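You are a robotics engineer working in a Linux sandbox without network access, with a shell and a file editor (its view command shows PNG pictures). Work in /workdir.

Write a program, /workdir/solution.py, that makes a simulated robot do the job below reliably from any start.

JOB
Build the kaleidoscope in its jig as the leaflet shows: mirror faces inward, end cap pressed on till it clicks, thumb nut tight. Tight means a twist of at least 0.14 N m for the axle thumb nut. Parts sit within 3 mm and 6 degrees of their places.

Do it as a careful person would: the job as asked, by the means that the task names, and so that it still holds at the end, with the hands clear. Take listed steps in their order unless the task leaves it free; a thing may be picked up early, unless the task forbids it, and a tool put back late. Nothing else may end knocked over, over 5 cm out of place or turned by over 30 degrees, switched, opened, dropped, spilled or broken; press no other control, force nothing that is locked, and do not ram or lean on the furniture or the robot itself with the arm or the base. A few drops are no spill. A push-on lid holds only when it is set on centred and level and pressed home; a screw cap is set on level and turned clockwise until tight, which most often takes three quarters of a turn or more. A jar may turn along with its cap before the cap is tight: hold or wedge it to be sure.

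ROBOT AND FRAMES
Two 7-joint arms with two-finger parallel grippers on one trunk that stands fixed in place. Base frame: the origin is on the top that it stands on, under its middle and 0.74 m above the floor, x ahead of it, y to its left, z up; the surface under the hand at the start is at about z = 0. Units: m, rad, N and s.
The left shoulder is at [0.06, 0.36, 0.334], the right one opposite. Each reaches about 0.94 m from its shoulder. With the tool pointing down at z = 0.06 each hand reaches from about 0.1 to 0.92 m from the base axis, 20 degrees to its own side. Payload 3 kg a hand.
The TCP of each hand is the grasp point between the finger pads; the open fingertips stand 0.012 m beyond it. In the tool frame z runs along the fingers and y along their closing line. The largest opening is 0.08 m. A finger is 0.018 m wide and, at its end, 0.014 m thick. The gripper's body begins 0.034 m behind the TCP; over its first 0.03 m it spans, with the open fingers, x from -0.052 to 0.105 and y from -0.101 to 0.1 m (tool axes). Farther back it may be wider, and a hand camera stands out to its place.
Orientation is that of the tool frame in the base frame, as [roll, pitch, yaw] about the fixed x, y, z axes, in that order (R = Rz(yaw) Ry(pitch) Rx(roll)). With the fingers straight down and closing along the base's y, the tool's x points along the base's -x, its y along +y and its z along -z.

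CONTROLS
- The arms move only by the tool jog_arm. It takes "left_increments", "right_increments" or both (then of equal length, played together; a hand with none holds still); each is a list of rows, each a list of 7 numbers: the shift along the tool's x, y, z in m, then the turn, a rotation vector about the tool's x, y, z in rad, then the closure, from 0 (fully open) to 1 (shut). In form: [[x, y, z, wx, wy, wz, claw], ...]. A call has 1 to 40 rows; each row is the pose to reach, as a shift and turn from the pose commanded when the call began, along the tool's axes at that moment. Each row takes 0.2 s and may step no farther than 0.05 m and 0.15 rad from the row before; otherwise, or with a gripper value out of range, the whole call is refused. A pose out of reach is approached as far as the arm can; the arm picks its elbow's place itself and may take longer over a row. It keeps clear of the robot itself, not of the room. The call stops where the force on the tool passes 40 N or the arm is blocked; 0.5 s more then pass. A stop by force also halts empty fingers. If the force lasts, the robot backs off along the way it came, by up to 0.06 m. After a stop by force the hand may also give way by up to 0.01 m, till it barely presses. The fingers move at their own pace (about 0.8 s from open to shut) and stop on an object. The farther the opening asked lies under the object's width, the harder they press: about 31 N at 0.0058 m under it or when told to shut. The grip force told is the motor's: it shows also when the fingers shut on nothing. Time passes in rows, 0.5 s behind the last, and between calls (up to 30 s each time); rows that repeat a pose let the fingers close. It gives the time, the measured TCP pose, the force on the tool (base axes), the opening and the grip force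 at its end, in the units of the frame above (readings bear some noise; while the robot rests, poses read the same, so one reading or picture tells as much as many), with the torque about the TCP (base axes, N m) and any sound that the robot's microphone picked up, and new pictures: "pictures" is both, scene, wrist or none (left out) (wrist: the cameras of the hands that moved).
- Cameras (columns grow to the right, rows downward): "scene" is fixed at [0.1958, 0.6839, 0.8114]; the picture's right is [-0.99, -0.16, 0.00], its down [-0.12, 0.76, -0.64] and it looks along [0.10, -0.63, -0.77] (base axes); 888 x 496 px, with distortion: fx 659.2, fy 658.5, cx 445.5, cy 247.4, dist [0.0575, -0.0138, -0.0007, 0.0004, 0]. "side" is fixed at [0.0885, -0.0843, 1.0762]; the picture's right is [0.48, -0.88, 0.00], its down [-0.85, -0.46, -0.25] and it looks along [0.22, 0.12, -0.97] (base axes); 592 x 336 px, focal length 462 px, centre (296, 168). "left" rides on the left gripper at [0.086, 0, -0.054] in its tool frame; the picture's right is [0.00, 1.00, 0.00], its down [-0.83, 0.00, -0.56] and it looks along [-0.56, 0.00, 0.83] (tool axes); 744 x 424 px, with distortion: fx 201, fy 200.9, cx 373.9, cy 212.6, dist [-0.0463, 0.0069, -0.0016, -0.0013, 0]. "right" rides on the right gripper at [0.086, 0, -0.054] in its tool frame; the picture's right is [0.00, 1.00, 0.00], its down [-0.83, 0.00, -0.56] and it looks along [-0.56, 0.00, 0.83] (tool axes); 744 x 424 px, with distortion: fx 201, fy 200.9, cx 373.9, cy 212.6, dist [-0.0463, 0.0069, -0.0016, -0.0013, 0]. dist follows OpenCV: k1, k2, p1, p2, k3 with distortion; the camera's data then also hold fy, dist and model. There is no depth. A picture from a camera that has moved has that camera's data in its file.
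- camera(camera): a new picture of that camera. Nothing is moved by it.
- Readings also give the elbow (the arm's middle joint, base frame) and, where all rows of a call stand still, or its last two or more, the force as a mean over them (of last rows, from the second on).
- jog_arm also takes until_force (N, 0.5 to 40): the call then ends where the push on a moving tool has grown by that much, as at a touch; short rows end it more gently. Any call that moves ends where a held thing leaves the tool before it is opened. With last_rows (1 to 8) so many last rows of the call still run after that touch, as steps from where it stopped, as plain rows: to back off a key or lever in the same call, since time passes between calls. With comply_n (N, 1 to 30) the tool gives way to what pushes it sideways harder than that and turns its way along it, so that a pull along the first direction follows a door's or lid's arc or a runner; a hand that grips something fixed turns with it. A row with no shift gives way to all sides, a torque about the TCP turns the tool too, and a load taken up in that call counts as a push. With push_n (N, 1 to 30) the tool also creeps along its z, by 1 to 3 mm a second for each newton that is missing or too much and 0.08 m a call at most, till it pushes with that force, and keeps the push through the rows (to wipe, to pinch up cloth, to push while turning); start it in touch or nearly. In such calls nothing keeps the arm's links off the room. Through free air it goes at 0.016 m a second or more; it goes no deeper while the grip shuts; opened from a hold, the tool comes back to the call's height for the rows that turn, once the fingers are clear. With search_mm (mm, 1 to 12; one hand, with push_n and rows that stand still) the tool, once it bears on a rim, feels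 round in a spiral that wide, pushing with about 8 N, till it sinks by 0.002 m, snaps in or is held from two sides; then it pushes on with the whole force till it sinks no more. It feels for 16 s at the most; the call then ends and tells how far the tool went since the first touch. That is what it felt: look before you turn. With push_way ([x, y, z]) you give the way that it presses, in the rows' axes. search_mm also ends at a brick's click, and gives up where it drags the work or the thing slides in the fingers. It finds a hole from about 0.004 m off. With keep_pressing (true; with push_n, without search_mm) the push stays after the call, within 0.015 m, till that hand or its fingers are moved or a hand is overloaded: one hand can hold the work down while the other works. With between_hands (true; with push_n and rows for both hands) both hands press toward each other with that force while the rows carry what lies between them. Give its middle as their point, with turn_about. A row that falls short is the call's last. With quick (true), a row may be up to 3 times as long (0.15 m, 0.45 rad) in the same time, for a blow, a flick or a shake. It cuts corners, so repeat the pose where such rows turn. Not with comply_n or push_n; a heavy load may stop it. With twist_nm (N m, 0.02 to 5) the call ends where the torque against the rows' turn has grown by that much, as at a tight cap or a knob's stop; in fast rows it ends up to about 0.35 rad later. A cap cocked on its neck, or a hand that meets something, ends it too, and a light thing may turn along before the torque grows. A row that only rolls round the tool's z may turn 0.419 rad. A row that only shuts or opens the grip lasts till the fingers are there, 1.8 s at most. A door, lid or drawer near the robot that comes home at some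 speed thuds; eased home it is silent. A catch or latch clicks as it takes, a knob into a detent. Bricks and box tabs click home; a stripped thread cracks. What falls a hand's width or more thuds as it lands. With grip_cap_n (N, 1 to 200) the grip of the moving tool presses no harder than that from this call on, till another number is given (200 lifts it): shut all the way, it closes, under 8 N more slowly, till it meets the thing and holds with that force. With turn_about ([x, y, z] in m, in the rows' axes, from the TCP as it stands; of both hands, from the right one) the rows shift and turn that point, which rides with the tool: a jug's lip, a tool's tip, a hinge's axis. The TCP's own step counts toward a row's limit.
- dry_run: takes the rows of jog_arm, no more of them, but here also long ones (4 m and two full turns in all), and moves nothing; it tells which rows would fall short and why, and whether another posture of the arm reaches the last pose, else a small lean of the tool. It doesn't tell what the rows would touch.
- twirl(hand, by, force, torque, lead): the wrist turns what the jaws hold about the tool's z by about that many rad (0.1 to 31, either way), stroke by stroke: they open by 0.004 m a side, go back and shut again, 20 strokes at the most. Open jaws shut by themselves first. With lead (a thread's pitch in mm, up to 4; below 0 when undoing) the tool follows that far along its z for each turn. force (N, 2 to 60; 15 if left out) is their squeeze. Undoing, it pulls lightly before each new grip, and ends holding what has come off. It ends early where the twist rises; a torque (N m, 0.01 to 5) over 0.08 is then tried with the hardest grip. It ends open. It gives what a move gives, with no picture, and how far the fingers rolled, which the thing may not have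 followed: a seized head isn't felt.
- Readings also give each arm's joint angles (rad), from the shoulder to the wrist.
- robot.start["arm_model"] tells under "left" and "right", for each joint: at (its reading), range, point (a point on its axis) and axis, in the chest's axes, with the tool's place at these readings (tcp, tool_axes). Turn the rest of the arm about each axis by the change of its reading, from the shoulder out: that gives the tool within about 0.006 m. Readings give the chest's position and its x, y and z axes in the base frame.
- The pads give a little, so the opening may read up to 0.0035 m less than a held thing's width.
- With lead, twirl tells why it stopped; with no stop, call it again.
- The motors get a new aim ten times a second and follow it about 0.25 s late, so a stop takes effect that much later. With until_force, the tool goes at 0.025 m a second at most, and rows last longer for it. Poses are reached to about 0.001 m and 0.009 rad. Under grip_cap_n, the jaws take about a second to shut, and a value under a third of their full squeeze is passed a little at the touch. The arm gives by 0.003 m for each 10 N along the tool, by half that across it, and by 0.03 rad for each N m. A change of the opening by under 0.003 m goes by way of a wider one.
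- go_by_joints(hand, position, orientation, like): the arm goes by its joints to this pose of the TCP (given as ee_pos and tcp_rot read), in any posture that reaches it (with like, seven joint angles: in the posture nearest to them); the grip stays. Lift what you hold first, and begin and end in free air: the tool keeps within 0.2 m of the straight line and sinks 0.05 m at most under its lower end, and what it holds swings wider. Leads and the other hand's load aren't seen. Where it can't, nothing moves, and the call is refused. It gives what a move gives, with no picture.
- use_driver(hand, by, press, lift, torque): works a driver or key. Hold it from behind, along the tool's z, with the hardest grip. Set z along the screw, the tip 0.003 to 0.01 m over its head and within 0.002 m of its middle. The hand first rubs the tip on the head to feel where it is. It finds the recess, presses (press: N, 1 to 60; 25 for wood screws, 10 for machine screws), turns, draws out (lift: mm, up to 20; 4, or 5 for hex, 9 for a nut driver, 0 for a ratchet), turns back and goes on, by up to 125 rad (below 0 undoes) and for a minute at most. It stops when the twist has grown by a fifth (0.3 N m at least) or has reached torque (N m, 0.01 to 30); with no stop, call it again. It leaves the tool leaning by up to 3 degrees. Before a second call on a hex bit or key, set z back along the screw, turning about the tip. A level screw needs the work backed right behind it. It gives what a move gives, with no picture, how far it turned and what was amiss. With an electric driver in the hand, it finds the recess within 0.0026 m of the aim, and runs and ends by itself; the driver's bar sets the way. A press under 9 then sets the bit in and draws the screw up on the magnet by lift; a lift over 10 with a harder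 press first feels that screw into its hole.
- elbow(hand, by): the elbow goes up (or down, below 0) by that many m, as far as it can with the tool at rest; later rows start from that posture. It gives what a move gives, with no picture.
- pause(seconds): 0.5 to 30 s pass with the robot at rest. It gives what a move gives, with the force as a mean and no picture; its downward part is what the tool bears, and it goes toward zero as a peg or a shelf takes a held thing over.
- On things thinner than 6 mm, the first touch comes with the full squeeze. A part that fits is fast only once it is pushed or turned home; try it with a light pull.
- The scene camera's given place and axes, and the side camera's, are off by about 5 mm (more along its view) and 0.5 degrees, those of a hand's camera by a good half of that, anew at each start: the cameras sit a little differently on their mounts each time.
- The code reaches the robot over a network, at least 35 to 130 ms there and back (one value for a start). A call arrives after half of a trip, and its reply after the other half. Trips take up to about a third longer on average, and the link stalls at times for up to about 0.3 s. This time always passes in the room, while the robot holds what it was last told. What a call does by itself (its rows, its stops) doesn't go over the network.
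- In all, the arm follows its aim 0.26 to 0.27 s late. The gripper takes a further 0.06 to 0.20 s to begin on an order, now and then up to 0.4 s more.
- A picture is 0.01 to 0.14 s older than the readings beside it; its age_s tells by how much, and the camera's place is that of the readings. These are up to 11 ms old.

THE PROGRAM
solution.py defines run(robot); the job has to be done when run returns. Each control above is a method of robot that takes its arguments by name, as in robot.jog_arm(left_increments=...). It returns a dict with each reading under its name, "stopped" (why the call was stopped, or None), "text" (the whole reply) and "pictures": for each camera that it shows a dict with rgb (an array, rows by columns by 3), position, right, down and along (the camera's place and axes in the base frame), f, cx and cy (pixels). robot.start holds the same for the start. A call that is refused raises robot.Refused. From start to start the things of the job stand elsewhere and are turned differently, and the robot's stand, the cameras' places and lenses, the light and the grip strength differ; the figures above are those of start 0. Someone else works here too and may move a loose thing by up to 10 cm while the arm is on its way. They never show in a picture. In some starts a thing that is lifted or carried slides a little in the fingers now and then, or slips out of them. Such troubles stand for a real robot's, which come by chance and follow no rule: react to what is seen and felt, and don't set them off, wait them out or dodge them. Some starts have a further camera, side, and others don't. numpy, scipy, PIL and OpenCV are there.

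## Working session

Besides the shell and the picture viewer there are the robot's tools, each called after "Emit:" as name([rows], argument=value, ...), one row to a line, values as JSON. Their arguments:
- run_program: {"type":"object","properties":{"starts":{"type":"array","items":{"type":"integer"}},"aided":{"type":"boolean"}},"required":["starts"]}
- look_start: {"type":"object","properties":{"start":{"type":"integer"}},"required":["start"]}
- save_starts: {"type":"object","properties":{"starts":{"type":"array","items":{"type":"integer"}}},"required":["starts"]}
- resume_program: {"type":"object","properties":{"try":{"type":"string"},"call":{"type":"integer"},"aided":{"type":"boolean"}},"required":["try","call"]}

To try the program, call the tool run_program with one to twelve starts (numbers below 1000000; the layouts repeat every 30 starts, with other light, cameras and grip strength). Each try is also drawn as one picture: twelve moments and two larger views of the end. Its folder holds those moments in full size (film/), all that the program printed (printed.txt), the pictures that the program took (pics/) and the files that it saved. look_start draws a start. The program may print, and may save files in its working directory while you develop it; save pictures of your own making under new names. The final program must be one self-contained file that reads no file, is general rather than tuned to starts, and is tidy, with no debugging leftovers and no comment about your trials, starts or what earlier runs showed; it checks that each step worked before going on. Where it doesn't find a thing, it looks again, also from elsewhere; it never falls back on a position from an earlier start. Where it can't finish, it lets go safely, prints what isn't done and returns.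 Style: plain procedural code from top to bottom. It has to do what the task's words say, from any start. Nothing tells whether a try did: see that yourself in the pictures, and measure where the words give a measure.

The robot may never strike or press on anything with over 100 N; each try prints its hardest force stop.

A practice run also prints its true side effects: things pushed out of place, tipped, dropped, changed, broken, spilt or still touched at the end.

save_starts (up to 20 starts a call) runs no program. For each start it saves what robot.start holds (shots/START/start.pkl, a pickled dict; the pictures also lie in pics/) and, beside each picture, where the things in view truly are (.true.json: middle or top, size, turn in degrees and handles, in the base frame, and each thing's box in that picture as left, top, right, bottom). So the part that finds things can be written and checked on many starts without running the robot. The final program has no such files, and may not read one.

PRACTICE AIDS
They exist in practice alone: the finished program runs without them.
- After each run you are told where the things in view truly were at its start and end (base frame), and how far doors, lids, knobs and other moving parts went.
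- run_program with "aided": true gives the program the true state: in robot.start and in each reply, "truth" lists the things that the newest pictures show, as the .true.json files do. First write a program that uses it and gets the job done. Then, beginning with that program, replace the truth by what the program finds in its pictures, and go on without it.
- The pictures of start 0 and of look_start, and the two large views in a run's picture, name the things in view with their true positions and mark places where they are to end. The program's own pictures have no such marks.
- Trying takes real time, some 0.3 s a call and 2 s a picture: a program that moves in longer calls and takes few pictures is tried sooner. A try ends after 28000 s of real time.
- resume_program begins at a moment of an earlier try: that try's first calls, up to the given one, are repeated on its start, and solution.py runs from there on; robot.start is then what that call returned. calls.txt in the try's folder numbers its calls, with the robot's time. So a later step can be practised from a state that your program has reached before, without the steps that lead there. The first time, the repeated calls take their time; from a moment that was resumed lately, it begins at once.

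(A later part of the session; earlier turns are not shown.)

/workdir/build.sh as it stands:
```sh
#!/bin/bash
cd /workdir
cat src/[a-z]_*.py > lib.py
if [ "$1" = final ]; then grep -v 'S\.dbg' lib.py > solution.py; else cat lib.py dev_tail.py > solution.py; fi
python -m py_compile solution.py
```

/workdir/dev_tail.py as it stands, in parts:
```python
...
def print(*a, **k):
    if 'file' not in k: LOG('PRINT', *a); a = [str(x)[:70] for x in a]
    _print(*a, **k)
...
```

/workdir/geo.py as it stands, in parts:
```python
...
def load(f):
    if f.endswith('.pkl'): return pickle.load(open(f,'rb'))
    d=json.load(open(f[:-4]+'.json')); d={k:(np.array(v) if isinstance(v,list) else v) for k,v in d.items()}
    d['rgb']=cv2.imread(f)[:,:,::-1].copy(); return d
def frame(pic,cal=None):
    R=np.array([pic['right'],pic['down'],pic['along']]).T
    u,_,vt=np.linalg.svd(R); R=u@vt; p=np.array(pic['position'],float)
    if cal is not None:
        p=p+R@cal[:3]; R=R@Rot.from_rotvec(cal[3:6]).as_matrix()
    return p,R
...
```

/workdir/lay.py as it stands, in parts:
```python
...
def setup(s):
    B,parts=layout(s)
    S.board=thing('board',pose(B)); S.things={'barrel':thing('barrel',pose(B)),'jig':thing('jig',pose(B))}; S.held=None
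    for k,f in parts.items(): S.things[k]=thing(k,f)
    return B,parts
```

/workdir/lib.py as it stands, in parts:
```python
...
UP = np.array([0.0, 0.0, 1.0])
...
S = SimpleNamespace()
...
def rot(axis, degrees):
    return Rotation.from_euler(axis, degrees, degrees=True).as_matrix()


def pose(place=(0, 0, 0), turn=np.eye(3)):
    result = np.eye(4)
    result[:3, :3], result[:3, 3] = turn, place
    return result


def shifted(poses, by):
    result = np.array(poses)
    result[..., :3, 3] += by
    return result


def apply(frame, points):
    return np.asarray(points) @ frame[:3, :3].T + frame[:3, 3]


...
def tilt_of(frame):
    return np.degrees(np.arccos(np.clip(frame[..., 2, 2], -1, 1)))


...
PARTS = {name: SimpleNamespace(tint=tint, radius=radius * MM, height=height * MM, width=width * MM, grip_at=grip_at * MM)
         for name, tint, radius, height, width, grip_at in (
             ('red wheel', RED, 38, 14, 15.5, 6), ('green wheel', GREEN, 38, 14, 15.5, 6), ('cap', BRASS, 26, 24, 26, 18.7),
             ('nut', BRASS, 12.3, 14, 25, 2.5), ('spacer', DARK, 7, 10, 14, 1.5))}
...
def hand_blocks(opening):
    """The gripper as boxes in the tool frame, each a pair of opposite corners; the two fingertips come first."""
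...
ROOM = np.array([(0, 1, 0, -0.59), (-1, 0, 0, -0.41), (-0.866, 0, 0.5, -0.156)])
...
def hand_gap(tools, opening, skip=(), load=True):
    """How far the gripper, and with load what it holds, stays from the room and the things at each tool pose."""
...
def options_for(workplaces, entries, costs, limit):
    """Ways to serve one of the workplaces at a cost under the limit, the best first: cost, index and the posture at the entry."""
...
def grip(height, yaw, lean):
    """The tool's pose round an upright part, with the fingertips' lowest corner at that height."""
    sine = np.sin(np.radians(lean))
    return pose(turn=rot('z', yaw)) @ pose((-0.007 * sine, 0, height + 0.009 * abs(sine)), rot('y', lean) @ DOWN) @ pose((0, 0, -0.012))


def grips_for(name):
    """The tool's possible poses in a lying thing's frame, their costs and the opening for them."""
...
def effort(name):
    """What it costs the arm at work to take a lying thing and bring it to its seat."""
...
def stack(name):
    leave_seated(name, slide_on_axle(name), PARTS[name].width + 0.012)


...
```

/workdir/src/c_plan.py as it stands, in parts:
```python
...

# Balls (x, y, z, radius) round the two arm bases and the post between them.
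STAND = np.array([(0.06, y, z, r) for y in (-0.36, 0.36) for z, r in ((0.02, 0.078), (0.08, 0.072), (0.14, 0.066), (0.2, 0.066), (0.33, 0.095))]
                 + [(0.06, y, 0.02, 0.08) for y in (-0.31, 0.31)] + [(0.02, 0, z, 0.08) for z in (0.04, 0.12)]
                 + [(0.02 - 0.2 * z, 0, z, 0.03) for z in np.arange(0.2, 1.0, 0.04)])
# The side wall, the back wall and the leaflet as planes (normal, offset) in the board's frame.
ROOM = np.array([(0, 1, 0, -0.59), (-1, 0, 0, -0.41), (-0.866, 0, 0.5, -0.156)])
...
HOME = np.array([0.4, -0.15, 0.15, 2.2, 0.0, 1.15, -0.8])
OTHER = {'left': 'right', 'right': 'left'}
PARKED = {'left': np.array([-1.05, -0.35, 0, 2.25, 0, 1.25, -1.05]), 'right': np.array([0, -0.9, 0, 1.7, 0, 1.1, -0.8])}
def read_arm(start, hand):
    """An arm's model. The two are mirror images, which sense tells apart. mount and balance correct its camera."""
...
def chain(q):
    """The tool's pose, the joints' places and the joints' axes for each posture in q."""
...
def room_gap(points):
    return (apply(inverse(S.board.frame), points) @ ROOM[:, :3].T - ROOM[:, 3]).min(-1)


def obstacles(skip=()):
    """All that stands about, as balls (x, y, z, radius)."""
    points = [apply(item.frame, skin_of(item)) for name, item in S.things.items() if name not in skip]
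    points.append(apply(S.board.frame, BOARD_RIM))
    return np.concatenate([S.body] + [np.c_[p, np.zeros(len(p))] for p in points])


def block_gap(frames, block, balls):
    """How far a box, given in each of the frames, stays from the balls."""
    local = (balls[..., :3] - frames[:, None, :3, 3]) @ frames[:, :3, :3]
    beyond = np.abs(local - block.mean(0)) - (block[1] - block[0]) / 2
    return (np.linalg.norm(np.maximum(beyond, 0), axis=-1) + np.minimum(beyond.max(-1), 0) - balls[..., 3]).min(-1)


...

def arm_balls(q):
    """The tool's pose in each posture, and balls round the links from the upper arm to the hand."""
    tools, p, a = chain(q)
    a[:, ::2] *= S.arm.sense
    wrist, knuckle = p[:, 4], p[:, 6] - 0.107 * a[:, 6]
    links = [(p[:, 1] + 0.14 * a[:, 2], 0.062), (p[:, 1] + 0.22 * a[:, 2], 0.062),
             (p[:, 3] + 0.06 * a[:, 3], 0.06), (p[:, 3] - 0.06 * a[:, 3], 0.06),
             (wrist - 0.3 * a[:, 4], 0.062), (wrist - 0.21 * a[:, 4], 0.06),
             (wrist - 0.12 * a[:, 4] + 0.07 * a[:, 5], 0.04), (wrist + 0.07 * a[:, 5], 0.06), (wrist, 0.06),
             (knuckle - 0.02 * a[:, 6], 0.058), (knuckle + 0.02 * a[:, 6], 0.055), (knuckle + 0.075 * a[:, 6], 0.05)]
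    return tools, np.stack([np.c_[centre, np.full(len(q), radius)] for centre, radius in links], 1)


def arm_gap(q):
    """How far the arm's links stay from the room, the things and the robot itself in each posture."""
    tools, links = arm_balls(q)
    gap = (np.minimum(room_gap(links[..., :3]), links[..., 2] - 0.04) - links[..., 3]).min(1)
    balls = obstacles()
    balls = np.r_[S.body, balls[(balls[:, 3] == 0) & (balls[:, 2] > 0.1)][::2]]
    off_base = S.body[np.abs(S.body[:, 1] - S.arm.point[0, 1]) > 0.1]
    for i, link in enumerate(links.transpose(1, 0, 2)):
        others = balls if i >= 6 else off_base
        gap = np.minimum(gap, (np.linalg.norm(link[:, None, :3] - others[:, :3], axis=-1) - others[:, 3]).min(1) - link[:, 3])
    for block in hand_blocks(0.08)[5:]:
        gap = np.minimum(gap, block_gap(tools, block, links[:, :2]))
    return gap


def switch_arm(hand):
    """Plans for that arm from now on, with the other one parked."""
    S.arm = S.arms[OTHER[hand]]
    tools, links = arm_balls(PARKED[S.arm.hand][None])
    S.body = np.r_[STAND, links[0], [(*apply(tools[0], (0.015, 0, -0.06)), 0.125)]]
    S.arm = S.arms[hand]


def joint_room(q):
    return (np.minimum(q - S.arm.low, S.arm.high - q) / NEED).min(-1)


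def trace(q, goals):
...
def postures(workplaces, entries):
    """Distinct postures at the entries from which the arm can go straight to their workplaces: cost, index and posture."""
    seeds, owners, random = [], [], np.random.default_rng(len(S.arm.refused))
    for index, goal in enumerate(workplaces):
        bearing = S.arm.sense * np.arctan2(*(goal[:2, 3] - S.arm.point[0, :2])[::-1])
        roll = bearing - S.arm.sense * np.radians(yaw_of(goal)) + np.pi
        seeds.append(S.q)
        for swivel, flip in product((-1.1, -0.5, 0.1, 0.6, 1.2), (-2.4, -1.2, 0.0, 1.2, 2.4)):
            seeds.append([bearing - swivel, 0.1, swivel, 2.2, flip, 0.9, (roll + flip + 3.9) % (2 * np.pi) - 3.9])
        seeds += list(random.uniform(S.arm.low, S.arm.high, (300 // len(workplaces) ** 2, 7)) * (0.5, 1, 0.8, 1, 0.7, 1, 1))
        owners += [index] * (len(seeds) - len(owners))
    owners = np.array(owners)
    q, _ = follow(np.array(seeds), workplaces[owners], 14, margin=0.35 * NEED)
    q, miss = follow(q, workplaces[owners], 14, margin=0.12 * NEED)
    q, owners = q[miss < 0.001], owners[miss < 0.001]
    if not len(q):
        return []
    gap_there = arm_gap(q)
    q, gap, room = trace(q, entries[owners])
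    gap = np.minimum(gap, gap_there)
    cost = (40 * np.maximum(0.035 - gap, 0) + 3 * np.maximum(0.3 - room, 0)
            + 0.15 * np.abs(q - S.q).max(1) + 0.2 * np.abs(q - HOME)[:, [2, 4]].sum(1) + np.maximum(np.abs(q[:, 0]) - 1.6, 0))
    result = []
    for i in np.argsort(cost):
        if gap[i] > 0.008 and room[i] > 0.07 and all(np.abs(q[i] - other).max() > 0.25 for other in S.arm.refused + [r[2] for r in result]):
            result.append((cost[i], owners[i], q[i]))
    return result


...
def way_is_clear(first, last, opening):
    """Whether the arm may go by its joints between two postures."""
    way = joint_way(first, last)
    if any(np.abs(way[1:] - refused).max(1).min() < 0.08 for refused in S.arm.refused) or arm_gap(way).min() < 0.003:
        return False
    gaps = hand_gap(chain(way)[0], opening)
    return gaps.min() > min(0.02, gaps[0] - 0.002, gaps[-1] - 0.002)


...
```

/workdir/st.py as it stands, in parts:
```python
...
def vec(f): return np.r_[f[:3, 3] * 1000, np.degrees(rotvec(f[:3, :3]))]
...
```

```bash
cd /workdir && cat r3.py; echo ------; cat r6.py; echo -----; cat lay.py; echo -----; cat q11.py; echo ----; cat st.py; cat lz.sh
```

```text
from st import *
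import glob,re
load_step('037_start3','spacer')
def nums(s): return np.array([float(x) for x in s.replace(',',' ').split()])
D=[]
for f in glob.glob('runs/03[2-9]*/log.txt')+glob.glob('runs/04*/log.txt'):
    last=None
    for l in open(f):
        m=re.match(r'\s+\d+ (go_|jog)([LR]?) t\S+ \[([^\]]*)\] \[([^\]]*)\]',l)
        if m:
            D.append(('left' if m[2]=='L' else 'right',m[1]+('short' if 'meet the robot' in l else ''),nums(m[4]),last if last is not None else nums(m[4]),f)); last=nums(m[4])
        m=re.match(r'\s+- REFUSED go_by_joints (\w+) \[([^\]]*)\] \[([^\]]*)\] from \[([^\]]*)\]',l)
        if m: D.append((m[1],'ref',nums(m[3]),nums(m[4]),f))
        m=re.search(r"REFUSED.*'like': \[([^\]]*)\].*from \[([^\]]*)\]",l)
        if m: D.append(('right','ref',nums(m[1]),nums(m[2]),f))
def model(Q):
    T,p,a=chain(Q); a=a.copy(); a[:,[0,2,4,5,6]]*=S.arm.sense
    sh,el,wr=p[:,1],p[:,3],p[:,4]; kn=p[:,6]-0.107*a[:,6]
    L={'base0':(sh*(1,1,0)+(0,0,.03),.075),'base1':(sh*(1,1,0)+(0,0,.09),.065),'base2':(sh*(1,1,0)+(0,0,.16),.056),'base3':(sh*(1,1,0)+(0,0,.22),.056),
       'sh+':(sh+.072*a[:,1],.057),'sh-':(sh-.072*a[:,1],.057),'sh':(sh,.057),'sh+d':(sh+.04*a[:,1]-.07*UP,.057),'sh-d':(sh-.04*a[:,1]-.07*UP,.057),
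       'up1':(sh+.14*a[:,2],.057),'up2':(sh+.22*a[:,2],.057),'el+':(el+.056*a[:,3],.057),'el-':(el-.056*a[:,3],.057),
       'fo1':(wr-.3*a[:,4],.057),'fo2':(wr-.21*a[:,4],.057),'fo3':(wr-.12*a[:,4]+.07*a[:,5],.04),'wr+':(wr+.075*a[:,5],.055),'wr':(wr,.052),
       'kn-':(kn-.035*a[:,6],.047),'kn+':(kn+.02*a[:,6],.047),'fl':(kn+.08*a[:,6],.047)}
    return T,list(L),np.stack([np.c_[c,np.full(len(Q),r)] for c,r in L.values()],1)
def gaps(h,Q):
    switch_arm(OTHER[h]); _,names,O=model(PARKED[OTHER[h]][None]); O=O[0]
    switch_arm(h); T,_,L=model(Q)
    post=STAND[12:]
    O=np.r_[O,post]; on=['o_'+n for n in names]+['post%d'%i for i in range(len(post))]
    O=np.concatenate([np.tile(O,(len(Q),1,1)),L[:,:11]],1); on+=['own_'+n for n in names[:11]]
    G=np.linalg.norm(L[:,9:,None,:3]-O[:,None,:,:3],axis=-1)-L[:,9:,None,3]-O[:,None,:,3]
    G[:,:6,-11:]=9
    H=np.stack([np.stack([block_gap(T,b,O[:,j:j+1]) for j in range(O.shape[1])],1) for b in hand_blocks(.03)],1)
    return np.concatenate([G,H],1),names[9:]+['tip','tip','fin','fin','body1','body2','brk','cam','camarm'],on,T
if __name__=='__main__':
  for h in ('left','right'):
    for kind in ('go_','ref','jog','jogshort'):
        d=[x for x in D if x[0]==h and x[1]==kind and (kind!='ref' or np.abs(x[2]-x[3]).max()<.35)]
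        if not d: continue
        Q,ix=np.unique(np.array([x[2] for x in d]).round(2),axis=0,return_index=True); G,an,bn,T=gaps(h,Q); m=G.reshape(len(Q),-1).min(1); o=np.argsort(m)
        m0=gaps(h,np.array([d[i][3] for i in ix]))[0].reshape(len(Q),-1).min(1)
        print(h,kind,len(Q))
        for i in (o[:12 if kind=='go_' else 4] if kind!='ref' else o[::max(1,len(o)//22)]):
            a,b=np.unravel_index(G[i].argmin(),G[i].shape); print('   %.0f (from %.0f)'%(m[i]*1000,m0[i]*1000),an[a],bn[b],(T[i,:3,3]*1000).round(),Q[i])
------
from r3 import *
from collections import defaultdict
tab=defaultdict(lambda:defaultdict(list))
for h in ('left','right'):
    for kind in ('go_','ref','jog'):
        d=[x for x in D if x[0]==h and x[1]==kind and (kind!='ref' or np.abs(x[2]-x[3]).max()<.6)]
        Q=np.unique(np.array([x[2] for x in d]).round(2),axis=0); G,an,bn,T=gaps(h,Q)
        G[:,:,[i for i,b in enumerate(bn) if b.endswith('d')]]=9
        for g in G:
            a,b=np.unravel_index(g.argmin(),g.shape)
            if g.min()<(.04 if kind!='ref' else .2): tab[an[a][:2],bn[b][:6]][kind].append(int(g.min()*1000))
for k in sorted(tab): print(k,*['%s %s'%(kind,sorted(v)[:9] if kind!='ref' else sorted(v)[-9:]) for kind,v in tab[k].items()])
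-----
import json,glob,pickle
from lib import *
def layout(s):
    th={}
    for f in glob.glob(f'/workdir/shots/{s%30}/pics/*.true.json')+glob.glob(f'/workdir/shots/{s%30+30}/pics/*.true.json'):
        for t in json.load(open(f))['things']: th[(t['name'],tuple(np.round(t['centre'],2)))]=t
    m=sorted([t['centre'] for t in th.values() if 'mirror' in t['name']],key=lambda c:c[1]); B=np.array([m[0][0]+.021,m[0][1]-.13,0])
    out={}
    for kind,word,h in (('cap','cap',.012),('red wheel','red',.007),('spacer','spacer',.005),('green wheel','green',.007),('nut','nut',.007)):
        l=[t for t in th.values() if word in t['name']]
        if not l: continue
        t=l[0]; c=np.array(t['centre']); R=rot('z',t['yaw']+90)
        if kind=='cap': c=c+R@[.0083,0,0]
        if 5<t['tilt']<45:
            d=np.abs(c-B)[:2]-BOARD_HALF; k=d.argmax(); o=np.zeros(3); o[k]=np.sign((c-B)[k]); R=spin(np.cross(UP,o)*np.radians(t['tilt']))
        if t['tilt']>45: R=R@rot('y',90)
        out[kind]=pose(c,R)@pose((0,0,-h))
    return B,out
def setup(s):
    B,parts=layout(s)
    S.board=thing('board',pose(B)); S.things={'barrel':thing('barrel',pose(B)),'jig':thing('jig',pose(B))}; S.held=None
    for k,f in parts.items(): S.things[k]=thing(k,f)
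    return B,parts
-----
import pickle,time,sys
from lay import *
np.set_printoptions(precision=2, suppress=True, linewidth=220)
st=pickle.load(open('shots/0/start.pkl','rb'))
S.arms={h:read_arm(st,h) for h in ('left','right')}; S.seated=[]; S.failures=Counter()
for s in (15,16,10,0,3,1,2,4):
    B,parts=setup(s); lay_out_board(); out=''
    for name in MIRRORS:
        for hand in ('right','left'):
            switch_arm(hand); S.q=HOME; S.width=.04
            grips,costs,_=grips_for(name); w=S.things[name].frame@grips
            o=options_for(w,shifted(w,.06*UP),costs,np.inf)
            w2=S.things['barrel'].frame@seats_of(name)@grips[0]; o2=options_for(w2,shifted(w2,.12*UP),[0],np.inf)
            out+=' %s%s %s+%s'%(name[-1],hand[0],'%.1f'%o[0][0] if o else '---','%.1f'%o2[0][0] if o2 else '---')
        out+=' |'; del S.things[name]
    print(B[:2].round(2),out)
----
import pickle, numpy as np, cv2, importlib, sys
from lib import *
import lib
np.set_printoptions(precision=2, suppress=True, linewidth=220)
_start=[]
def use(st):
    vars(S).clear(); vars(S).update(st)
    if 'arms' not in st:
        start=pickle.load(open('/workdir/shots/0/start.pkl','rb')) if not _start else _start[0]
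        _start[:]=[start]
        S.arms={h:read_arm(start,h) for h in PARKED}; switch_arm('right'); S.arm.mount=st['mount']; S.arm.balance=st['balance']
        S.failures=Counter(); S.held_name=S.held and S.held.kind
    for it in [*S.things.values(), S.board] + ([S.held] if S.held else []): it.solids = SHAPES[it.kind]
def load_pic(run, n):
    p = pickle.load(open('runs/%s/p%03d.pkl' % (run, n), 'rb')); use(p['state']); p['rgb'] = cv2.imdecode(p['rgb'], 1)
    return view_of(p), p
def load_step(run, step):
    use(pickle.load(open('runs/%s/state_%s.pkl' % (run, step.replace(' ', '_')), 'rb'))[0])
def vec(f): return np.r_[f[:3, 3] * 1000, np.degrees(rotvec(f[:3, :3]))]
def overlay(view, items, scale=3, box=None):
    im = cv2.resize(np.clip(view.image, 0, 255).astype(np.uint8)[..., ::-1].copy(), None, fx=scale, fy=scale, interpolation=cv2.INTER_CUBIC)
    allp = []
    for it in items:
        p = edges_of(it, view)[0]
        if len(p):
            px = project(view, apply(it.frame, p)); allp.append(px)
            for x, y in px: cv2.circle(im, (int((x + .5) * scale), int((y + .5) * scale)), 1, (255, 0, 255), -1)
    if box is None and allp:
        a = np.concatenate(allp); lo = np.maximum(a.min(0) - 25, 0); hi = a.max(0) + 25; box = (*lo, *hi)
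    if box is not None:
        x0, y0, x1, y1 = [int(b * scale) for b in box]; im = im[y0:y1, x0:x1]
    return im
def montage(ims, path='v/a.png', h=420, width=1400):
    ims = [cv2.resize(i, (max(1, int(i.shape[1] * h / i.shape[0])), h), interpolation=cv2.INTER_AREA) for i in ims]
    rows, row = [], []
    for i in ims:
        i = i[:, :width]
        if sum(r.shape[1] for r in row) + i.shape[1] > width: rows.append(row); row = []
        row.append(i)
    rows.append(row)
    out = [np.pad(np.hstack(r), ((0, 0), (0, width - sum(i.shape[1] for i in r)), (0, 0))) for r in rows]
    cv2.imwrite(path, np.vstack(out))
#!/bin/bash
# log of one step, squeezed: lz.sh RUN STEP [lines]
awk -v s="=== STEP $2" 'index($0,"=== STEP")==1{on=(index($0,s)==1)} on' runs/$1/log.txt | grep -v "^      truth kal\|PIC" | sed -e 's/  */ /g; s/ F \[[^]]*\] [-0-9.]*//; s/ t[0-9]*\/[0-9]*//; s/go_by_joints //; s/ it found no way there; nothing moved//; s/\] from \[.*\]$/]/' -e "s/{'until_force': \([0-9.]*\)}/u\1/; s/stopped in row [0-9]* ([a-z]* hand)//" | cut -c1-${4:-150} | head -${3:-60}
```

```bash
cd /workdir && cp -r src src_039 && python - <<'E'
import re
p='src/c_plan.py'; s=open(p).read()
old=s[s.index("# Balls (x, y, z, radius) round the two arm bases"):s.index("# The side wall, the back wall")]
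new='''# Balls (x, y, z, radius) round the two arm bases and the post between them.
STAND = np.array([(0.06, y, z, r) for y in (-0.36, 0.36) for z, r in ((0.02, 0.078), (0.08, 0.072), (0.14, 0.066), (0.2, 0.066), (0.27, 0.08), (0.33, 0.08))]
                 + [(0.06, y, 0.02, 0.08) for y in (-0.31, 0.31)] + [(0.02, 0, 0.04, 0.08), (0.01, 0, 0.12, 0.06)]
                 + [(0.02 - 0.2 * z, 0, z, 0.03) for z in np.arange(0.2, 1.0, 0.04)])
'''
s=s.replace(old,new)
old=s[s.index("def arm_balls(q):"):s.index("def joint_room(q):")]
new='''def arm_balls(q):
    """The tool's pose in each posture, and balls round the links: two at the shoulder, two on the upper arm, and on to the hand."""
    tools, p, a = chain(q)
    a[:, [2, 4, 5, 6]] *= S.arm.sense
    shoulder, elbow, wrist, knuckle = p[:, 1], p[:, 3], p[:, 4], p[:, 6] - 0.107 * S.arm.sense * a[:, 6]
    links = [(shoulder + 0.072 * a[:, 1], 0.057), (shoulder - 0.072 * a[:, 1], 0.057),
             (shoulder + 0.14 * a[:, 2], 0.06), (shoulder + 0.22 * a[:, 2], 0.06),
             (elbow + 0.056 * a[:, 3], 0.06), (elbow - 0.056 * a[:, 3], 0.06),
             (wrist - 0.3 * a[:, 4], 0.06), (wrist - 0.21 * a[:, 4], 0.06),
             (wrist - 0.12 * a[:, 4] + 0.07 * a[:, 5], 0.04), (wrist + 0.075 * a[:, 5], 0.057), (wrist, 0.057),
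             (knuckle - 0.035 * a[:, 6], 0.05), (knuckle + 0.02 * a[:, 6], 0.05), (knuckle + 0.08 * a[:, 6], 0.048)]
    return tools, np.stack([np.c_[centre, np.full(len(q), radius)] for centre, radius in links], 1)


def ball_gap(some, others):
    """How far balls stay from other balls, for each posture."""
    some, others = some[..., :, None, :], others[..., None, :, :]
    return (np.linalg.norm(some[..., :3] - others[..., :3], axis=-1) - some[..., 3] - others[..., 3]).min((-1, -2))


def arm_gap(q):
    """How far the arm's links stay from the room, the things and the robot itself in each posture."""
    tools, links = arm_balls(q)
    balls = obstacles()
    balls = np.r_[S.body, balls[(balls[:, 3] == 0) & (balls[:, 2] > 0.1)][::2]]
    off_base = S.body[np.abs(S.body[:, 1] - S.arm.point[0, 1]) > 0.1]
    gaps = [(np.minimum(room_gap(links[:, 2:, :3]), links[:, 2:, 2] - 0.04) - links[:, 2:, 3]).min(1),
            ball_gap(links[:, 2:8], off_base), ball_gap(links[:, 8:], balls), ball_gap(links[:, 7:], links[:, :2]) - 0.024]
    return np.min(gaps + [block_gap(tools, block, links[:, :4]) - 0.005 for block in hand_blocks(0.08)[4:]], axis=0)


def switch_arm(hand):
    """Plans for that arm from now on, with the other one parked."""
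    S.arm = S.arms[OTHER[hand]]
    tools, links = arm_balls(PARKED[None])
    S.body = np.r_[STAND, links[0] + (0, 0, 0, 0.012), [(*apply(tools[0], (0.015, 0, -0.06)), 0.13)]]
    S.arm = S.arms[hand]


'''
s=s.replace(old,new)
s=s.replace("knuckle = p[:, 1], p[:, 3], p[:, 4], p[:, 6] - 0.107 * S.arm.sense * a[:, 6]","knuckle = p[:, 1], p[:, 3], p[:, 4], p[:, 6] - 0.107 * a[:, 6]")
s=re.sub(r"PARKED = .*\n","PARKED = np.array([0.55, -0.9, 0, 1.7, 0, 1.1, -0.8])\n",s)
open(p,'w').write(s)
E
grep -n PARKED src/*.py st.py; python - <<'E'
import pickle,numpy as np
np.set_printoptions(precision=3,suppress=True)
st=pickle.load(open('/workdir/shots/0/start.pkl','rb'))
for h in ('left','right'):
    m=st['arm_model'][h]; print(h,np.array(m['axis']),np.array(m['at']),np.array(m['range']).T)
import glob
for s in range(0,40,3):
    st=pickle.load(open(f'/workdir/shots/{s}/start.pkl','rb')); print(s,np.array(st['left_joint angles']),np.array(st['left_ee_pos']),np.array(st['right_ee_pos']))
E
```

```text
src/c_plan.py:16:PARKED = np.array([0.55, -0.9, 0, 1.7, 0, 1.1, -0.8])
src/c_plan.py:135:    tools, links = arm_balls(PARKED[None])
src/d_move.py:120:        way = route(PARKED[S.arm.hand])
src/h_hand.py:82:        S.q = PARKED[other]
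src/i_job.py:223:    vars(S).update(robot=robot, arms={hand: read_arm(robot.start, hand) for hand in PARKED}, board=thing('board', pose((0.38, -0.15, 0))),
st.py:11:        S.arms={h:read_arm(start,h) for h in PARKED}; switch_arm('right'); S.arm.mount=st['mount']; S.arm.balance=st['balance']
left [[ 0.     0.    -1.   ]
 [-0.107  0.994  0.   ]
 [ 0.609  0.065 -0.791]
 [-0.129  0.992 -0.017]
 [-0.93  -0.115  0.348]
 [-0.122  0.993  0.   ]
 [ 0.     0.     1.   ]] [-0.107 -0.659 -0.028  2.585 -0.018  1.215 -0.123] [[-2.862 -1.728 -2.862  0.105 -2.862 -0.576 -3.648]
 [ 2.862  1.728  2.862  3.037  2.862  3.124  2.077]]
right [[ 0.     0.     1.   ]
 [-0.415  0.91   0.   ]
 [ 0.069  0.031  0.997]
 [-0.489  0.872  0.006]
 [ 0.78   0.441 -0.443]
 [-0.492  0.871  0.   ]
 [ 0.     0.    -1.   ]] [ 0.427  0.076  0.084  1.955 -0.007  1.111  0.514] [[-2.862 -1.728 -2.862  0.105 -2.862 -0.576 -3.648]
 [ 2.862  1.728  2.862  3.037  2.862  3.124  2.077]]
0 [-0.106 -0.658 -0.028  2.585 -0.019  1.215 -0.122] [0.405 0.409 0.371] [ 0.562 -0.08   0.34 ]
3 [ 0.325 -0.155  0.099  2.049  0.016  1.246  0.417] [0.525 0.147 0.408] [ 0.576 -0.288  0.339]
6 [ 0.424  0.028  0.11   1.97  -0.003  1.143  0.534] [0.545 0.075 0.356] [ 0.582 -0.371  0.329]
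9 [ 0.421 -0.051  0.136  2.063  0.007  1.127  0.553] [0.515 0.075 0.357] [ 0.45  -0.47   0.359]
12 [ 0.117 -0.22   0.082  2.257  0.019  1.105  0.187] [0.53  0.264 0.354] [ 0.602 -0.119  0.386]
15 [0.243 0.002 0.087 1.899 0.    1.241 0.332] [0.591 0.178 0.396] [ 0.45  -0.276  0.351]
18 [ 0.147 -0.077  0.089  2.11   0.007  1.107  0.232] [0.572 0.236 0.35 ] [ 0.462 -0.293  0.386]
21 [ 0.213 -0.042  0.087  1.939  0.003  1.244  0.297] [0.583 0.198 0.401] [ 0.59  -0.178  0.379]
24 [-0.079 -0.148  0.002  2.197  0.     1.093 -0.077] [0.56  0.399 0.348] [ 0.635 -0.164  0.384]
27 [ 0.094 -0.112  0.082  2.176  0.01   1.077  0.171] [0.564 0.269 0.341] [ 0.68  -0.146  0.406]
30 [-0.162 -0.508 -0.021  2.484 -0.012  1.166 -0.176] [0.445 0.433 0.368] [ 0.558 -0.048  0.335]
33 [ 0.183  0.112  0.08   1.881 -0.01   1.148  0.267] [0.629 0.208 0.35 ] [ 0.554 -0.33   0.382]
36 [ 0.429  0.096  0.127  1.902 -0.014  1.143  0.562] [0.557 0.053 0.35 ] [ 0.53  -0.329  0.367]
39 [ 0.51   0.112  0.072  1.815 -0.009  1.215  0.585] [0.557 0.035 0.376] [ 0.362 -0.379  0.354]
```

```bash
cd /workdir && sed -i 's/route(PARKED\[S.arm.hand\])/route(PARKED)/' src/d_move.py && sed -i 's/S.q = PARKED\[other\]/S.q = PARKED/' src/h_hand.py && sed -i 's/for hand in PARKED}/for hand in OTHER}/' src/i_job.py && sed -i 's/for h in PARKED}/for h in OTHER}/' st.py && ./build.sh && cat > r7.py <<'E'
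from r3 import *
import lib
OLD={'left': np.array([-1.05, -0.35, 0, 2.25, 0, 1.25, -1.05]), 'right': np.array([0, -0.9, 0, 1.7, 0, 1.1, -0.8])}
NEW=lib.PARKED.copy()
for h in OTHER:
    switch_arm(h); print(h,vec(chain(NEW[None])[0][0]), arm_balls(NEW[None])[1][0][[0,1,4,10],:3].round(2))
S.things={}; S.board.frame=pose((3,-3+.3,0))*1
lib.ROOM[:,3]=-10
for h in ('left','right'):
    lib.PARKED[:]=OLD[OTHER[h]]; switch_arm(h)
    for kind in ('go_','ref','jog'):
        d=[x for x in D if x[0]==h and x[1]==kind and (kind!='ref' or np.abs(x[2]-x[3]).max()<.6)]
        Q=np.unique(np.array([x[2] for x in d]).round(2),axis=0)
        g=np.minimum(arm_gap(Q),np.min([block_gap(chain(Q)[0],b,S.body) for b in hand_blocks(.03)],0))*1000
        g=np.sort(g)
        print(h,kind,len(Q),(g[:25] if kind!='ref' else g[-25:]).round())
E
python r7.py
```

```text
left [269.71 231.39 938.13  68.15  85.15   9.73] [[ 0.1   0.42  0.33]
 [ 0.02  0.3   0.33]
 [-0.08  0.51  0.6 ]
 [ 0.08  0.35  0.92]]
right [ 269.63 -231.39  938.19  -68.16   85.14   -9.73] [[ 0.02 -0.3   0.33]
 [ 0.1  -0.42  0.33]
 [-0.14 -0.41  0.6 ]
 [ 0.08 -0.35  0.92]]
left go_ 407 [-10.  -9.  -9.  -8.  -4.  -2.  -2.  -2.  -1.  -1.  -1.   0.   1.   2.   2.   2.   3.   4.   4.   5.   5.   6.   7.   8.   9.]
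left ref 58 [-10.  -9.  -9.  -9.  -8.  -7.  -7.  -7.  -6.  -5.  -4.  -4.  -4.  -4.  -3.  -3.  -3.  -2.  -2.  -1.  -0.   3.   3.   5.   7.]
left jog 127 [-10.  -7.  -7.  -3.  -2.  -1.  -1.   1.   2.   6.   6.   8.   8.  10.  11.  12.  12.  12.  13.  14.  15.  16.  17.  17.  21.]
right go_ 1486 [-10.  -1.  -1.   1.   4.   5.   6.   7.   8.   8.   8.   9.   9.  10.  10.  10.  11.  11.  11.  12.  12.  12.  12.  13.  15.]
right ref 22 [-18.  -8.  -7.  -5.  -3.  -3.  -2.   1.   1.   2.   2.   3.   3.   3.   3.   3.   3.   6.   6.   8.   9. 216.]
right jog 1095 [ 4.  8.  9.  9.  9. 10. 10. 12. 12. 14. 17. 17. 17. 18. 18. 18. 19. 20. 20. 21. 21. 22. 22. 22. 24.]
```

```bash
cd /workdir && sed -i 's/arm_gap(way).min() < 0.003/arm_gap(way).min() < 0.005/; s/if gap\[i\] > 0.008 and room/if gap[i] > 0.009 and room/' src/c_plan.py && ./build.sh && cat > q12.py <<'E'
import pickle,time,sys
from lay import *
np.set_printoptions(precision=2, suppress=True, linewidth=220)
st=pickle.load(open('shots/0/start.pkl','rb'))
S.arms={h:read_arm(st,h) for h in ('left','right')}; S.seated=[]; S.failures=Counter()
for s in map(int,sys.argv[1:]):
    B,parts=setup(s); out=''; t=time.time()
    for name in ('cap','red wheel','spacer','green wheel','nut'):
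        if name not in S.things: out+=' %s unseen |'%name; continue
        out+=' '+name[:3]+('/%d'%tilt_of(S.things[name].frame) if tilt_of(S.things[name].frame)>2 else '')
        for hand in ('right','left'):
            switch_arm(hand); S.q=HOME; S.width=.04
            e=effort(name); out+=' %s%.1f'%(hand[0],e)
            if e<1.5: break
        out+=' |'; del S.things[name]
    print(s,B[:2].round(2),out,round(time.time()-t),flush=True)
E
(python q12.py $(seq 0 14) > /tmp/a.txt &  python q12.py $(seq 15 29) > /tmp/b.txt; wait); cat /tmp/a.txt /tmp/b.txt
```

```text
0 [0.32 0.07]  cap r1.4 | red r0.2 | spa r1.7 l1.4 | gre/16 r5.5 l1.2 | nut r1.3 | 7
1 [ 0.37 -0.08]  cap r1.6 l1.6 | red r0.5 | spa r1.4 | gre r0.5 | nut r5.8 l1.5 | 8
2 [ 0.37 -0.03]  cap r1.3 | red r2.0 l0.4 | spa r1.0 | gre r0.8 | nut r6.5 l6.3 | 8
3 [ 0.37 -0.13]  cap r1.8 l1.4 | red r1.5 | spa r6.7 l5.3 | gre r0.2 | nut r0.4 | 7
4 [0.37 0.02]  cap r1.3 | red r1.1 | spa r0.5 | gre r0.7 | nut r1.1 | 5
5 [ 0.32 -0.13]  cap r1.3 | red r5.8 l0.4 | spa r2.1 l6.5 | gre/17 r2.1 l1.0 | nut r0.5 | 8
6 [ 0.37 -0.08]  cap r1.4 | red/15 r6.1 l4.5 | spa r1.1 | gre r4.2 l1.1 | nut r5.6 l0.9 | 8
7 [ 0.37 -0.13]  cap r1.9 l1.3 | red r0.8 | spa r0.5 | gre r2.7 l0.5 | nut r1.6 l6.1 | 10
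8 [ 0.37 -0.08]  cap r1.4 | red r1.8 l4.9 | spa r0.8 | gre r2.1 l0.4 | nut r0.4 | 6
9 [ 0.37 -0.08]  cap r1.3 | red/14 r1.7 l0.5 | spa/89 r8.5 linf | gre r1.7 l0.7 | nut r5.9 l5.4 | 5
10 [0.32 0.02]  cap r1.3 | red r5.2 l1.1 | spacer unseen | gre r0.4 | nut r0.5 | 7
11 [0.32 0.07]  cap r1.3 | red/15 r2.0 l1.4 | spa r0.7 | gre r2.7 l0.6 | nut r0.5 | 6
12 [ 0.37 -0.08]  cap r1.3 | red r2.5 l0.5 | spa r1.4 | gre r0.6 | nut r1.8 l0.4 | 8
13 [ 0.37 -0.13]  cap r1.5 l1.4 | red r0.5 | spa r6.1 l5.5 | gre r1.7 l0.8 | nut r1.8 l5.8 | 9
14 [ 0.37 -0.08]  cap r1.4 | red r5.7 l0.5 | spa r0.5 | gre r2.0 l1.2 | nut r0.4 | 7
15 [ 0.32 -0.13]  cap r1.6 l1.5 | red r5.4 l5.1 | spa r1.1 | gre r1.9 l0.5 | nut/89 rinf linf | 10
16 [ 0.32 -0.03]  cap r1.3 | red r5.6 l0.3 | spa r0.8 | gre r0.2 | nut r1.6 l0.5 | 6
17 [ 0.37 -0.08]  cap r2.3 l1.4 | red r0.3 | spa r0.8 | gre r0.6 | nut r1.5 l0.4 | 9
18 [ 0.37 -0.08]  cap r1.4 | red r1.6 l0.2 | spa r0.5 | gre r5.8 l1.2 | nut r1.1 | 6
19 [0.37 0.02]  cap r5.6 l1.5 | red r1.5 | spa r0.5 | gre r0.3 | nut r0.7 | 5
20 [ 0.32 -0.13]  cap r2.8 l5.8 | red r5.4 l0.7 | spa r1.3 | gre r0.7 | nut r0.7 | 10
21 [ 0.37 -0.13]  cap r1.3 | red r0.2 | spa r1.8 l0.5 | gre r0.6 | nut r5.4 l5.7 | 8
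22 [ 0.32 -0.03]  cap r1.3 | red r0.5 | spa r0.5 | gre r0.7 | nut r1.5 l0.6 | 8
23 [0.32 0.02]  cap r1.7 l1.5 | red r1.7 l0.2 | spa r0.6 | gre r0.8 | nut r1.6 l0.4 | 9
24 [ 0.32 -0.03]  cap r1.6 l1.4 | red r0.3 | spacer unseen | gre r5.0 l1.3 | nut r0.4 | 8
25 [0.37 0.02]  cap r1.3 | red r0.7 | spa r0.6 | gre r2.3 l0.4 | nut r0.4 | 6
26 [ 0.37 -0.08]  cap r1.4 | red r0.7 | spa rinf linf | gre r1.6 l0.7 | nut r1.6 l0.4 | 9
27 [ 0.32 -0.03]  cap r1.3 | red r4.1 l0.7 | spa r1.9 l0.5 | gre r5.7 l0.3 | nut r1.7 l1.1 | 8
28 [ 0.37 -0.08]  cap r1.3 | red r1.6 l4.9 | spa r1.9 l1.6 | gre r5.6 l0.5 | nut r5.2 l5.8 | 6
29 [ 0.37 -0.13]  cap r1.4 | red r0.7 | spa r0.5 | gre r1.2 | nut r1.5 | 5
```

```bash
cd /workdir && cat > q13.py <<'E'
import pickle,time,sys
from lay import *
np.set_printoptions(precision=3, suppress=True, linewidth=220)
st=pickle.load(open('shots/0/start.pkl','rb'))
S.arms={h:read_arm(st,h) for h in ('left','right')}; S.seated=[]; S.failures=Counter()
for s,name in ((2,'nut'),(3,'spacer'),(6,'red wheel'),(9,'spacer'),(9,'nut'),(13,'spacer'),(15,'red wheel'),(15,'nut'),(21,'nut'),(26,'spacer'),(28,'nut')):
    B,parts=setup(s)
    for n in ('cap','red wheel','spacer','green wheel','nut'):
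        if n==name: break
        S.things.pop(n,None)
    f=S.things[name].frame
    print(s,name,'B',B[:2],'at',f[:3,3],'rel',(f[:3,3]-B)[:2],'axis',f[:3,2].round(2),'r',np.linalg.norm(f[:2,3]-(.06,-.36)).round(3),{n:(t.frame[:2,3]-f[:2,3]).round(3) for n,t in S.things.items() if n!=name and np.linalg.norm(t.frame[:2,3]-f[:2,3])<.13})
    for hand in ('right','left'):
        switch_arm(hand); S.q=HOME; S.width=.04
        grips,costs,_=grips_for(name); works=f@grips
        o=options_for(works,shifted(works,.06*UP),costs,np.inf)
        print('    ',hand,'finite',np.isfinite(costs).sum(),'direct',(costs<2).sum(),[('%.1f'%c,'%.1f'%costs[i],'lean%.0f'%(180-tilt_of(works[i])),'gap%.0f'%(1000*arm_gap(q[None])[0])) for c,i,q in o[:2]])
E
python q13.py
```

```text
2 nut B [ 0.37 -0.03] at [ 0.429 -0.005  0.012] rel [0.059 0.025] axis [0. 0. 1.] r 0.512 {'barrel': array([-0.059, -0.025]), 'jig': array([-0.059, -0.025])}
     right finite 1 direct 0 [('4.5', '3.7', 'lean45', 'gap54'), ('4.5', '3.7', 'lean45', 'gap54')]
     left finite 1 direct 0 [('4.3', '3.7', 'lean45', 'gap54'), ('4.4', '3.7', 'lean45', 'gap54')]
3 spacer B [ 0.37 -0.13] at [ 0.191 -0.334 -0.   ] rel [-0.179 -0.204] axis [0. 0. 1.] r 0.134 {}
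     right finite 3 direct 0 [('4.7', '3.0', 'lean20', 'gap49'), ('5.9', '3.7', 'lean38', 'gap14')]
     left finite 3 direct 0 [('3.3', '2.6', 'lean10', 'gap36'), ('3.4', '3.0', 'lean20', 'gap39')]
6 red wheel B [ 0.37 -0.08] at [ 0.2  -0.24  0.01] rel [-0.17 -0.16] axis [-0.28  0.    0.96] r 0.184 {'nut': array([ 0.052, -0.112])}
     right finite 48 direct 2 [('4.1', '3.5', 'lean43', 'gap53'), ('4.1', '3.5', 'lean43', 'gap70')]
     left finite 48 direct 5 [('2.5', '2.3', 'lean7', 'gap40'), ('2.5', '2.3', 'lean9', 'gap44')]
9 spacer B [ 0.37 -0.08] at [ 0.319 -0.464  0.006] rel [-0.051 -0.384] axis [0.29 0.96 0.  ] r 0.279 {'green wheel': array([0.027, 0.105]), 'nut': array([-0.088,  0.068])}
     right finite 3 direct 0 [('6.5', '5.4', 'lean0', 'gap37'), ('6.5', '5.4', 'lean0', 'gap37')]
     left finite 3 direct 0 []
9 nut B [ 0.37 -0.08] at [ 0.231 -0.396  0.012] rel [-0.139 -0.316] axis [0. 0. 1.] r 0.175 {}
     right finite 92 direct 11 [('3.9', '3.5', 'lean38', 'gap89'), ('4.0', '3.7', 'lean45', 'gap91')]
     left finite 92 direct 11 [('3.4', '2.9', 'lean20', 'gap40'), ('3.4', '2.9', 'lean20', 'gap33')]
13 spacer B [ 0.37 -0.13] at [ 0.218 -0.396  0.012] rel [-0.152 -0.266] axis [0. 0. 1.] r 0.162 {'nut': array([ 0.076, -0.073])}
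     right finite 73 direct 9 [('4.1', '3.8', 'lean45', 'gap90'), ('4.2', '3.8', 'lean45', 'gap90')]
     left finite 73 direct 9 [('3.5', '3.0', 'lean20', 'gap39'), ('3.6', '3.0', 'lean20', 'gap35')]
15 red wheel B [ 0.32 -0.13] at [ 0.243 -0.402  0.012] rel [-0.077 -0.272] axis [0. 0. 1.] r 0.188 {'nut': array([-0.109, -0.033])}
     right finite 148 direct 14 [('3.4', '3.3', 'lean38', 'gap99'), ('3.5', '3.3', 'lean38', 'gap105')]
     left finite 148 direct 14 [('3.1', '2.7', 'lean20', 'gap35'), ('3.1', '2.7', 'lean20', 'gap36')]
15 nut B [ 0.32 -0.13] at [ 0.134 -0.435  0.012] rel [-0.186 -0.305] axis [1. 0. 0.] r 0.105 {}
     right finite 0 direct 0 []
     left finite 0 direct 0 []
21 nut B [ 0.37 -0.13] at [ 0.443 -0.148  0.012] rel [ 0.073 -0.018] axis [0. 0. 1.] r 0.438 {'barrel': array([-0.073,  0.018]), 'jig': array([-0.073,  0.018])}
     right finite 12 direct 0 [('3.4', '2.9', 'lean20', 'gap43'), ('3.6', '3.5', 'lean38', 'gap70')]
     left finite 12 direct 0 [('3.7', '2.5', 'lean10', 'gap21'), ('3.8', '2.5', 'lean10', 'gap24')]
26 spacer B [ 0.37 -0.08] at [ 0.38  -0.019  0.012] rel [0.01  0.061] axis [0. 0. 1.] r 0.468 {'barrel': array([-0.01 , -0.061]), 'jig': array([-0.01 , -0.061])}
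     right finite 0 direct 0 []
     left finite 0 direct 0 []
28 nut B [ 0.37 -0.08] at [ 0.423 -0.138  0.012] rel [ 0.053 -0.058] axis [0. 0. 1.] r 0.426 {'barrel': array([-0.053,  0.058]), 'jig': array([-0.053,  0.058])}
     right finite 21 direct 0 [('3.2', '2.9', 'lean20', 'gap58'), ('3.2', '2.9', 'lean20', 'gap60')]
     left finite 21 direct 0 [('3.8', '3.5', 'lean38', 'gap69'), ('3.8', '3.5', 'lean38', 'gap69')]
```

```bash
cd /workdir && cat > q14.py <<'E'
import pickle,time,sys
from lay import *
np.set_printoptions(precision=3, suppress=True, linewidth=220)
st=pickle.load(open('shots/0/start.pkl','rb'))
S.arms={h:read_arm(st,h) for h in ('left','right')}; S.seated=[]; S.failures=Counter()
for s,name in ((26,'spacer'),(2,'nut'),(3,'spacer')):
    B,parts=setup(s); switch_arm('left')
    for n in ('cap','red wheel','spacer','green wheel','nut'):
        if n==name: break
        S.things.pop(n,None)
    f=S.things[name].frame; part=PARTS[name]
    for roll,slide in ((0,0),(0,.005),(10,0),(20,0)):
        P=list(product(range(0,360,5),range(-25,50,5),{roll,-roll},{slide,-slide}))
        G=np.array([pose(turn=rot('z',y))@pose((sl,0,part.grip_at+0.012*abs(np.sin(np.radians(r)))),rot('x',r))@grip(0,0,l) for y,l,r,sl in P])
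        W=f@G
        g=np.minimum.reduce([hand_gap(shifted(W,l*UP),part.width+.012,(name,)) for l in (0,.02,.04,.06)])
        o=np.argsort(-g)[:6]
        print(s,roll,slide,(g>.003).sum(),[(P[i],round(g[i]*1000,1)) for i in o])
E
python q14.py | sed 's/np.float64//g'
```

```text
26 0 0 0 [((185, -20, 0, 0), (-2.0)), ((5, 20, 0, 0), (-2.0)), ((170, -25, 0, 0), (-2.0)), ((180, -15, 0, 0), (-2.1)), ((0, 15, 0, 0), (-2.1)), ((10, 30, 0, 0), (-2.3))]
26 0 0.005 0 [((10, 35, 0, -0.005), (-1.5)), ((125, -25, 0, -0.005), (-1.6)), ((125, -20, 0, -0.005), (-1.7)), ((180, -20, 0, -0.005), (-1.9)), ((0, 20, 0, 0.005), (-1.9)), ((125, -15, 0, -0.005), (-1.9))]
26 10 0 0 [((15, 40, 10, 0), (-1.7)), ((15, 35, 10, 0), (-1.8)), ((15, 45, 10, 0), (-2.1)), ((10, 40, 10, 0), (-2.6)), ((10, 35, 10, 0), (-2.6)), ((190, -25, -10, 0), (-2.7))]
26 20 0 0 [((15, 35, 20, 0), (-2.0)), ((235, 35, -20, 0), (-2.1)), ((235, 30, -20, 0), (-2.2)), ((10, 30, 20, 0), (-2.5)), ((150, -20, 20, 0), (-2.7)), ((10, 35, 20, 0), (-2.9))]
2 0 0 13 [((85, 45, 0, 0), (5.5)), ((95, 45, 0, 0), (5.5)), ((90, 45, 0, 0), (5.5)), ((330, -25, 0, 0), (5.0)), ((270, -25, 0, 0), (4.9)), ((335, -25, 0, 0), (4.8))]
2 0 0.005 34 [((340, -25, 0, -0.005), (5.5)), ((80, 45, 0, 0.005), (5.5)), ((265, -25, 0, -0.005), (5.5)), ((85, 45, 0, 0.005), (5.5)), ((335, -25, 0, -0.005), (5.5)), ((95, 45, 0, 0.005), (5.5))]
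2 10 0 0 [((320, -25, 10, 0), (1.9)), ((90, 35, -10, 0), (1.9)), ((95, 35, -10, 0), (1.9)), ((85, 25, -10, 0), (1.9)), ((100, 35, -10, 0), (1.9)), ((340, -25, -10, 0), (1.9))]
2 20 0 0 [((355, -20, -20, 0), (-1.5)), ((5, -20, -20, 0), (-1.5)), ((85, 35, -20, 0), (-1.5)), ((140, 35, -20, 0), (-1.5)), ((175, 20, 20, 0), (-1.5)), ((160, 35, 20, 0), (-1.5))]
3 0 0 8 [((15, -5, 0, 0), (4.5)), ((15, -10, 0, 0), (4.5)), ((15, -15, 0, 0), (4.5)), ((15, -20, 0, 0), (4.5)), ((20, -20, 0, 0), (3.2)), ((20, -15, 0, 0), (3.1))]
3 0 0.005 21 [((5, -10, 0, 0.005), (4.5)), ((20, -20, 0, 0.005), (4.5)), ((5, -15, 0, 0.005), (4.5)), ((15, -10, 0, 0.005), (4.5)), ((25, -20, 0, 0.005), (4.5)), ((5, -20, 0, 0.005), (4.5))]
3 10 0 0 [((5, -15, -10, 0), (1.9)), ((15, -5, -10, 0), (1.9)), ((20, -20, 10, 0), (1.9)), ((20, -20, -10, 0), (1.9)), ((20, -10, -10, 0), (1.9)), ((10, -5, 10, 0), (1.9))]
3 20 0 0 [((340, -20, -20, 0), (-0.6)), ((20, -5, 20, 0), (-0.6)), ((25, -10, 20, 0), (-0.6)), ((345, -20, -20, 0), (-0.6)), ((345, -15, -20, 0), (-0.6)), ((30, -10, 20, 0), (-0.6))]
```

```bash
cd /workdir && ls shots/26/pics && python - <<'E'
import json,cv2,numpy as np
for f in ('scene','side','right','left'):
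    try: t=json.load(open(f'shots/26/pics/000_{f}.true.json'))
    except Exception as e: continue
    for x in t['things']:
        if 'spacer' in x['name'] or 'jig' in x['name'] or 'barrel' in x['name']: print(f,x)
E
python - <<'E'
import cv2,numpy as np,glob
ims=[cv2.imread(f) for f in sorted(glob.glob('/workdir/shots/26/pics/*.png'))]
ims=[cv2.resize(i,(700,int(i.shape[0]*700/i.shape[1]))) for i in ims]
ims=[np.pad(i,((0,400-i.shape[0]),(0,0),(0,0))) for i in ims]
while len(ims)<4: ims.append(ims[0]*0)
cv2.imwrite('/workdir/v/a.png',np.vstack([np.hstack(ims[:2]),np.hstack(ims[2:])]))
E
```

```text
000_left.json
000_left.png
000_left.true.json
000_right.json
000_right.png
000_right.true.json
000_scene.json
000_scene.png
000_scene.true.json
000_side.json
000_side.png
000_side.true.json
scene {'name': 'black spacer', 'centre': [0.38, -0.019, 0.017], 'size': [0.014, 0.014, 0.01], 'yaw': 47.0, 'tilt': 0, 'foot_top_z': [0.012, 0.022], 'box': [442, 346, 449, 357]}
scene {'name': 'kaleidoscope barrel', 'centre': [0.367, -0.08, 0.106], 'size': [0.058, 0.061, 0.189], 'yaw': -90.0, 'tilt': 0, 'foot_top_z': [0.012, 0.201], 'box': [449, 233, 487, 326]}
side {'name': 'black spacer', 'centre': [0.38, -0.019, 0.017], 'size': [0.014, 0.014, 0.01], 'yaw': 47.0, 'tilt': 0, 'foot_top_z': [0.012, 0.022], 'box': [266, 237, 272, 242]}
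side {'name': 'kaleidoscope barrel', 'centre': [0.367, -0.08, 0.106], 'size': [0.058, 0.061, 0.189], 'yaw': -90.0, 'tilt': 0, 'foot_top_z': [0.012, 0.201], 'box': [257, 165, 281, 226]}
right {'name': 'black spacer', 'centre': [0.38, -0.019, 0.017], 'size': [0.014, 0.014, 0.01], 'yaw': 47.0, 'tilt': 0, 'foot_top_z': [0.012, 0.022]}
right {'name': 'kaleidoscope barrel', 'centre': [0.367, -0.08, 0.106], 'size': [0.058, 0.061, 0.189], 'yaw': -90.0, 'tilt': 0, 'foot_top_z': [0.012, 0.201]}
left {'name': 'black spacer', 'centre': [0.38, -0.019, 0.017], 'size': [0.014, 0.014, 0.01], 'yaw': 47.0, 'tilt': 0, 'foot_top_z': [0.012, 0.022], 'box': [220, -9, 235, 7]}
left {'name': 'kaleidoscope barrel', 'centre': [0.367, -0.08, 0.106], 'size': [0.058, 0.061, 0.189], 'yaw': -90.0, 'tilt': 0, 'foot_top_z': [0.012, 0.201], 'box': [135, -7, 197, 4]}
```

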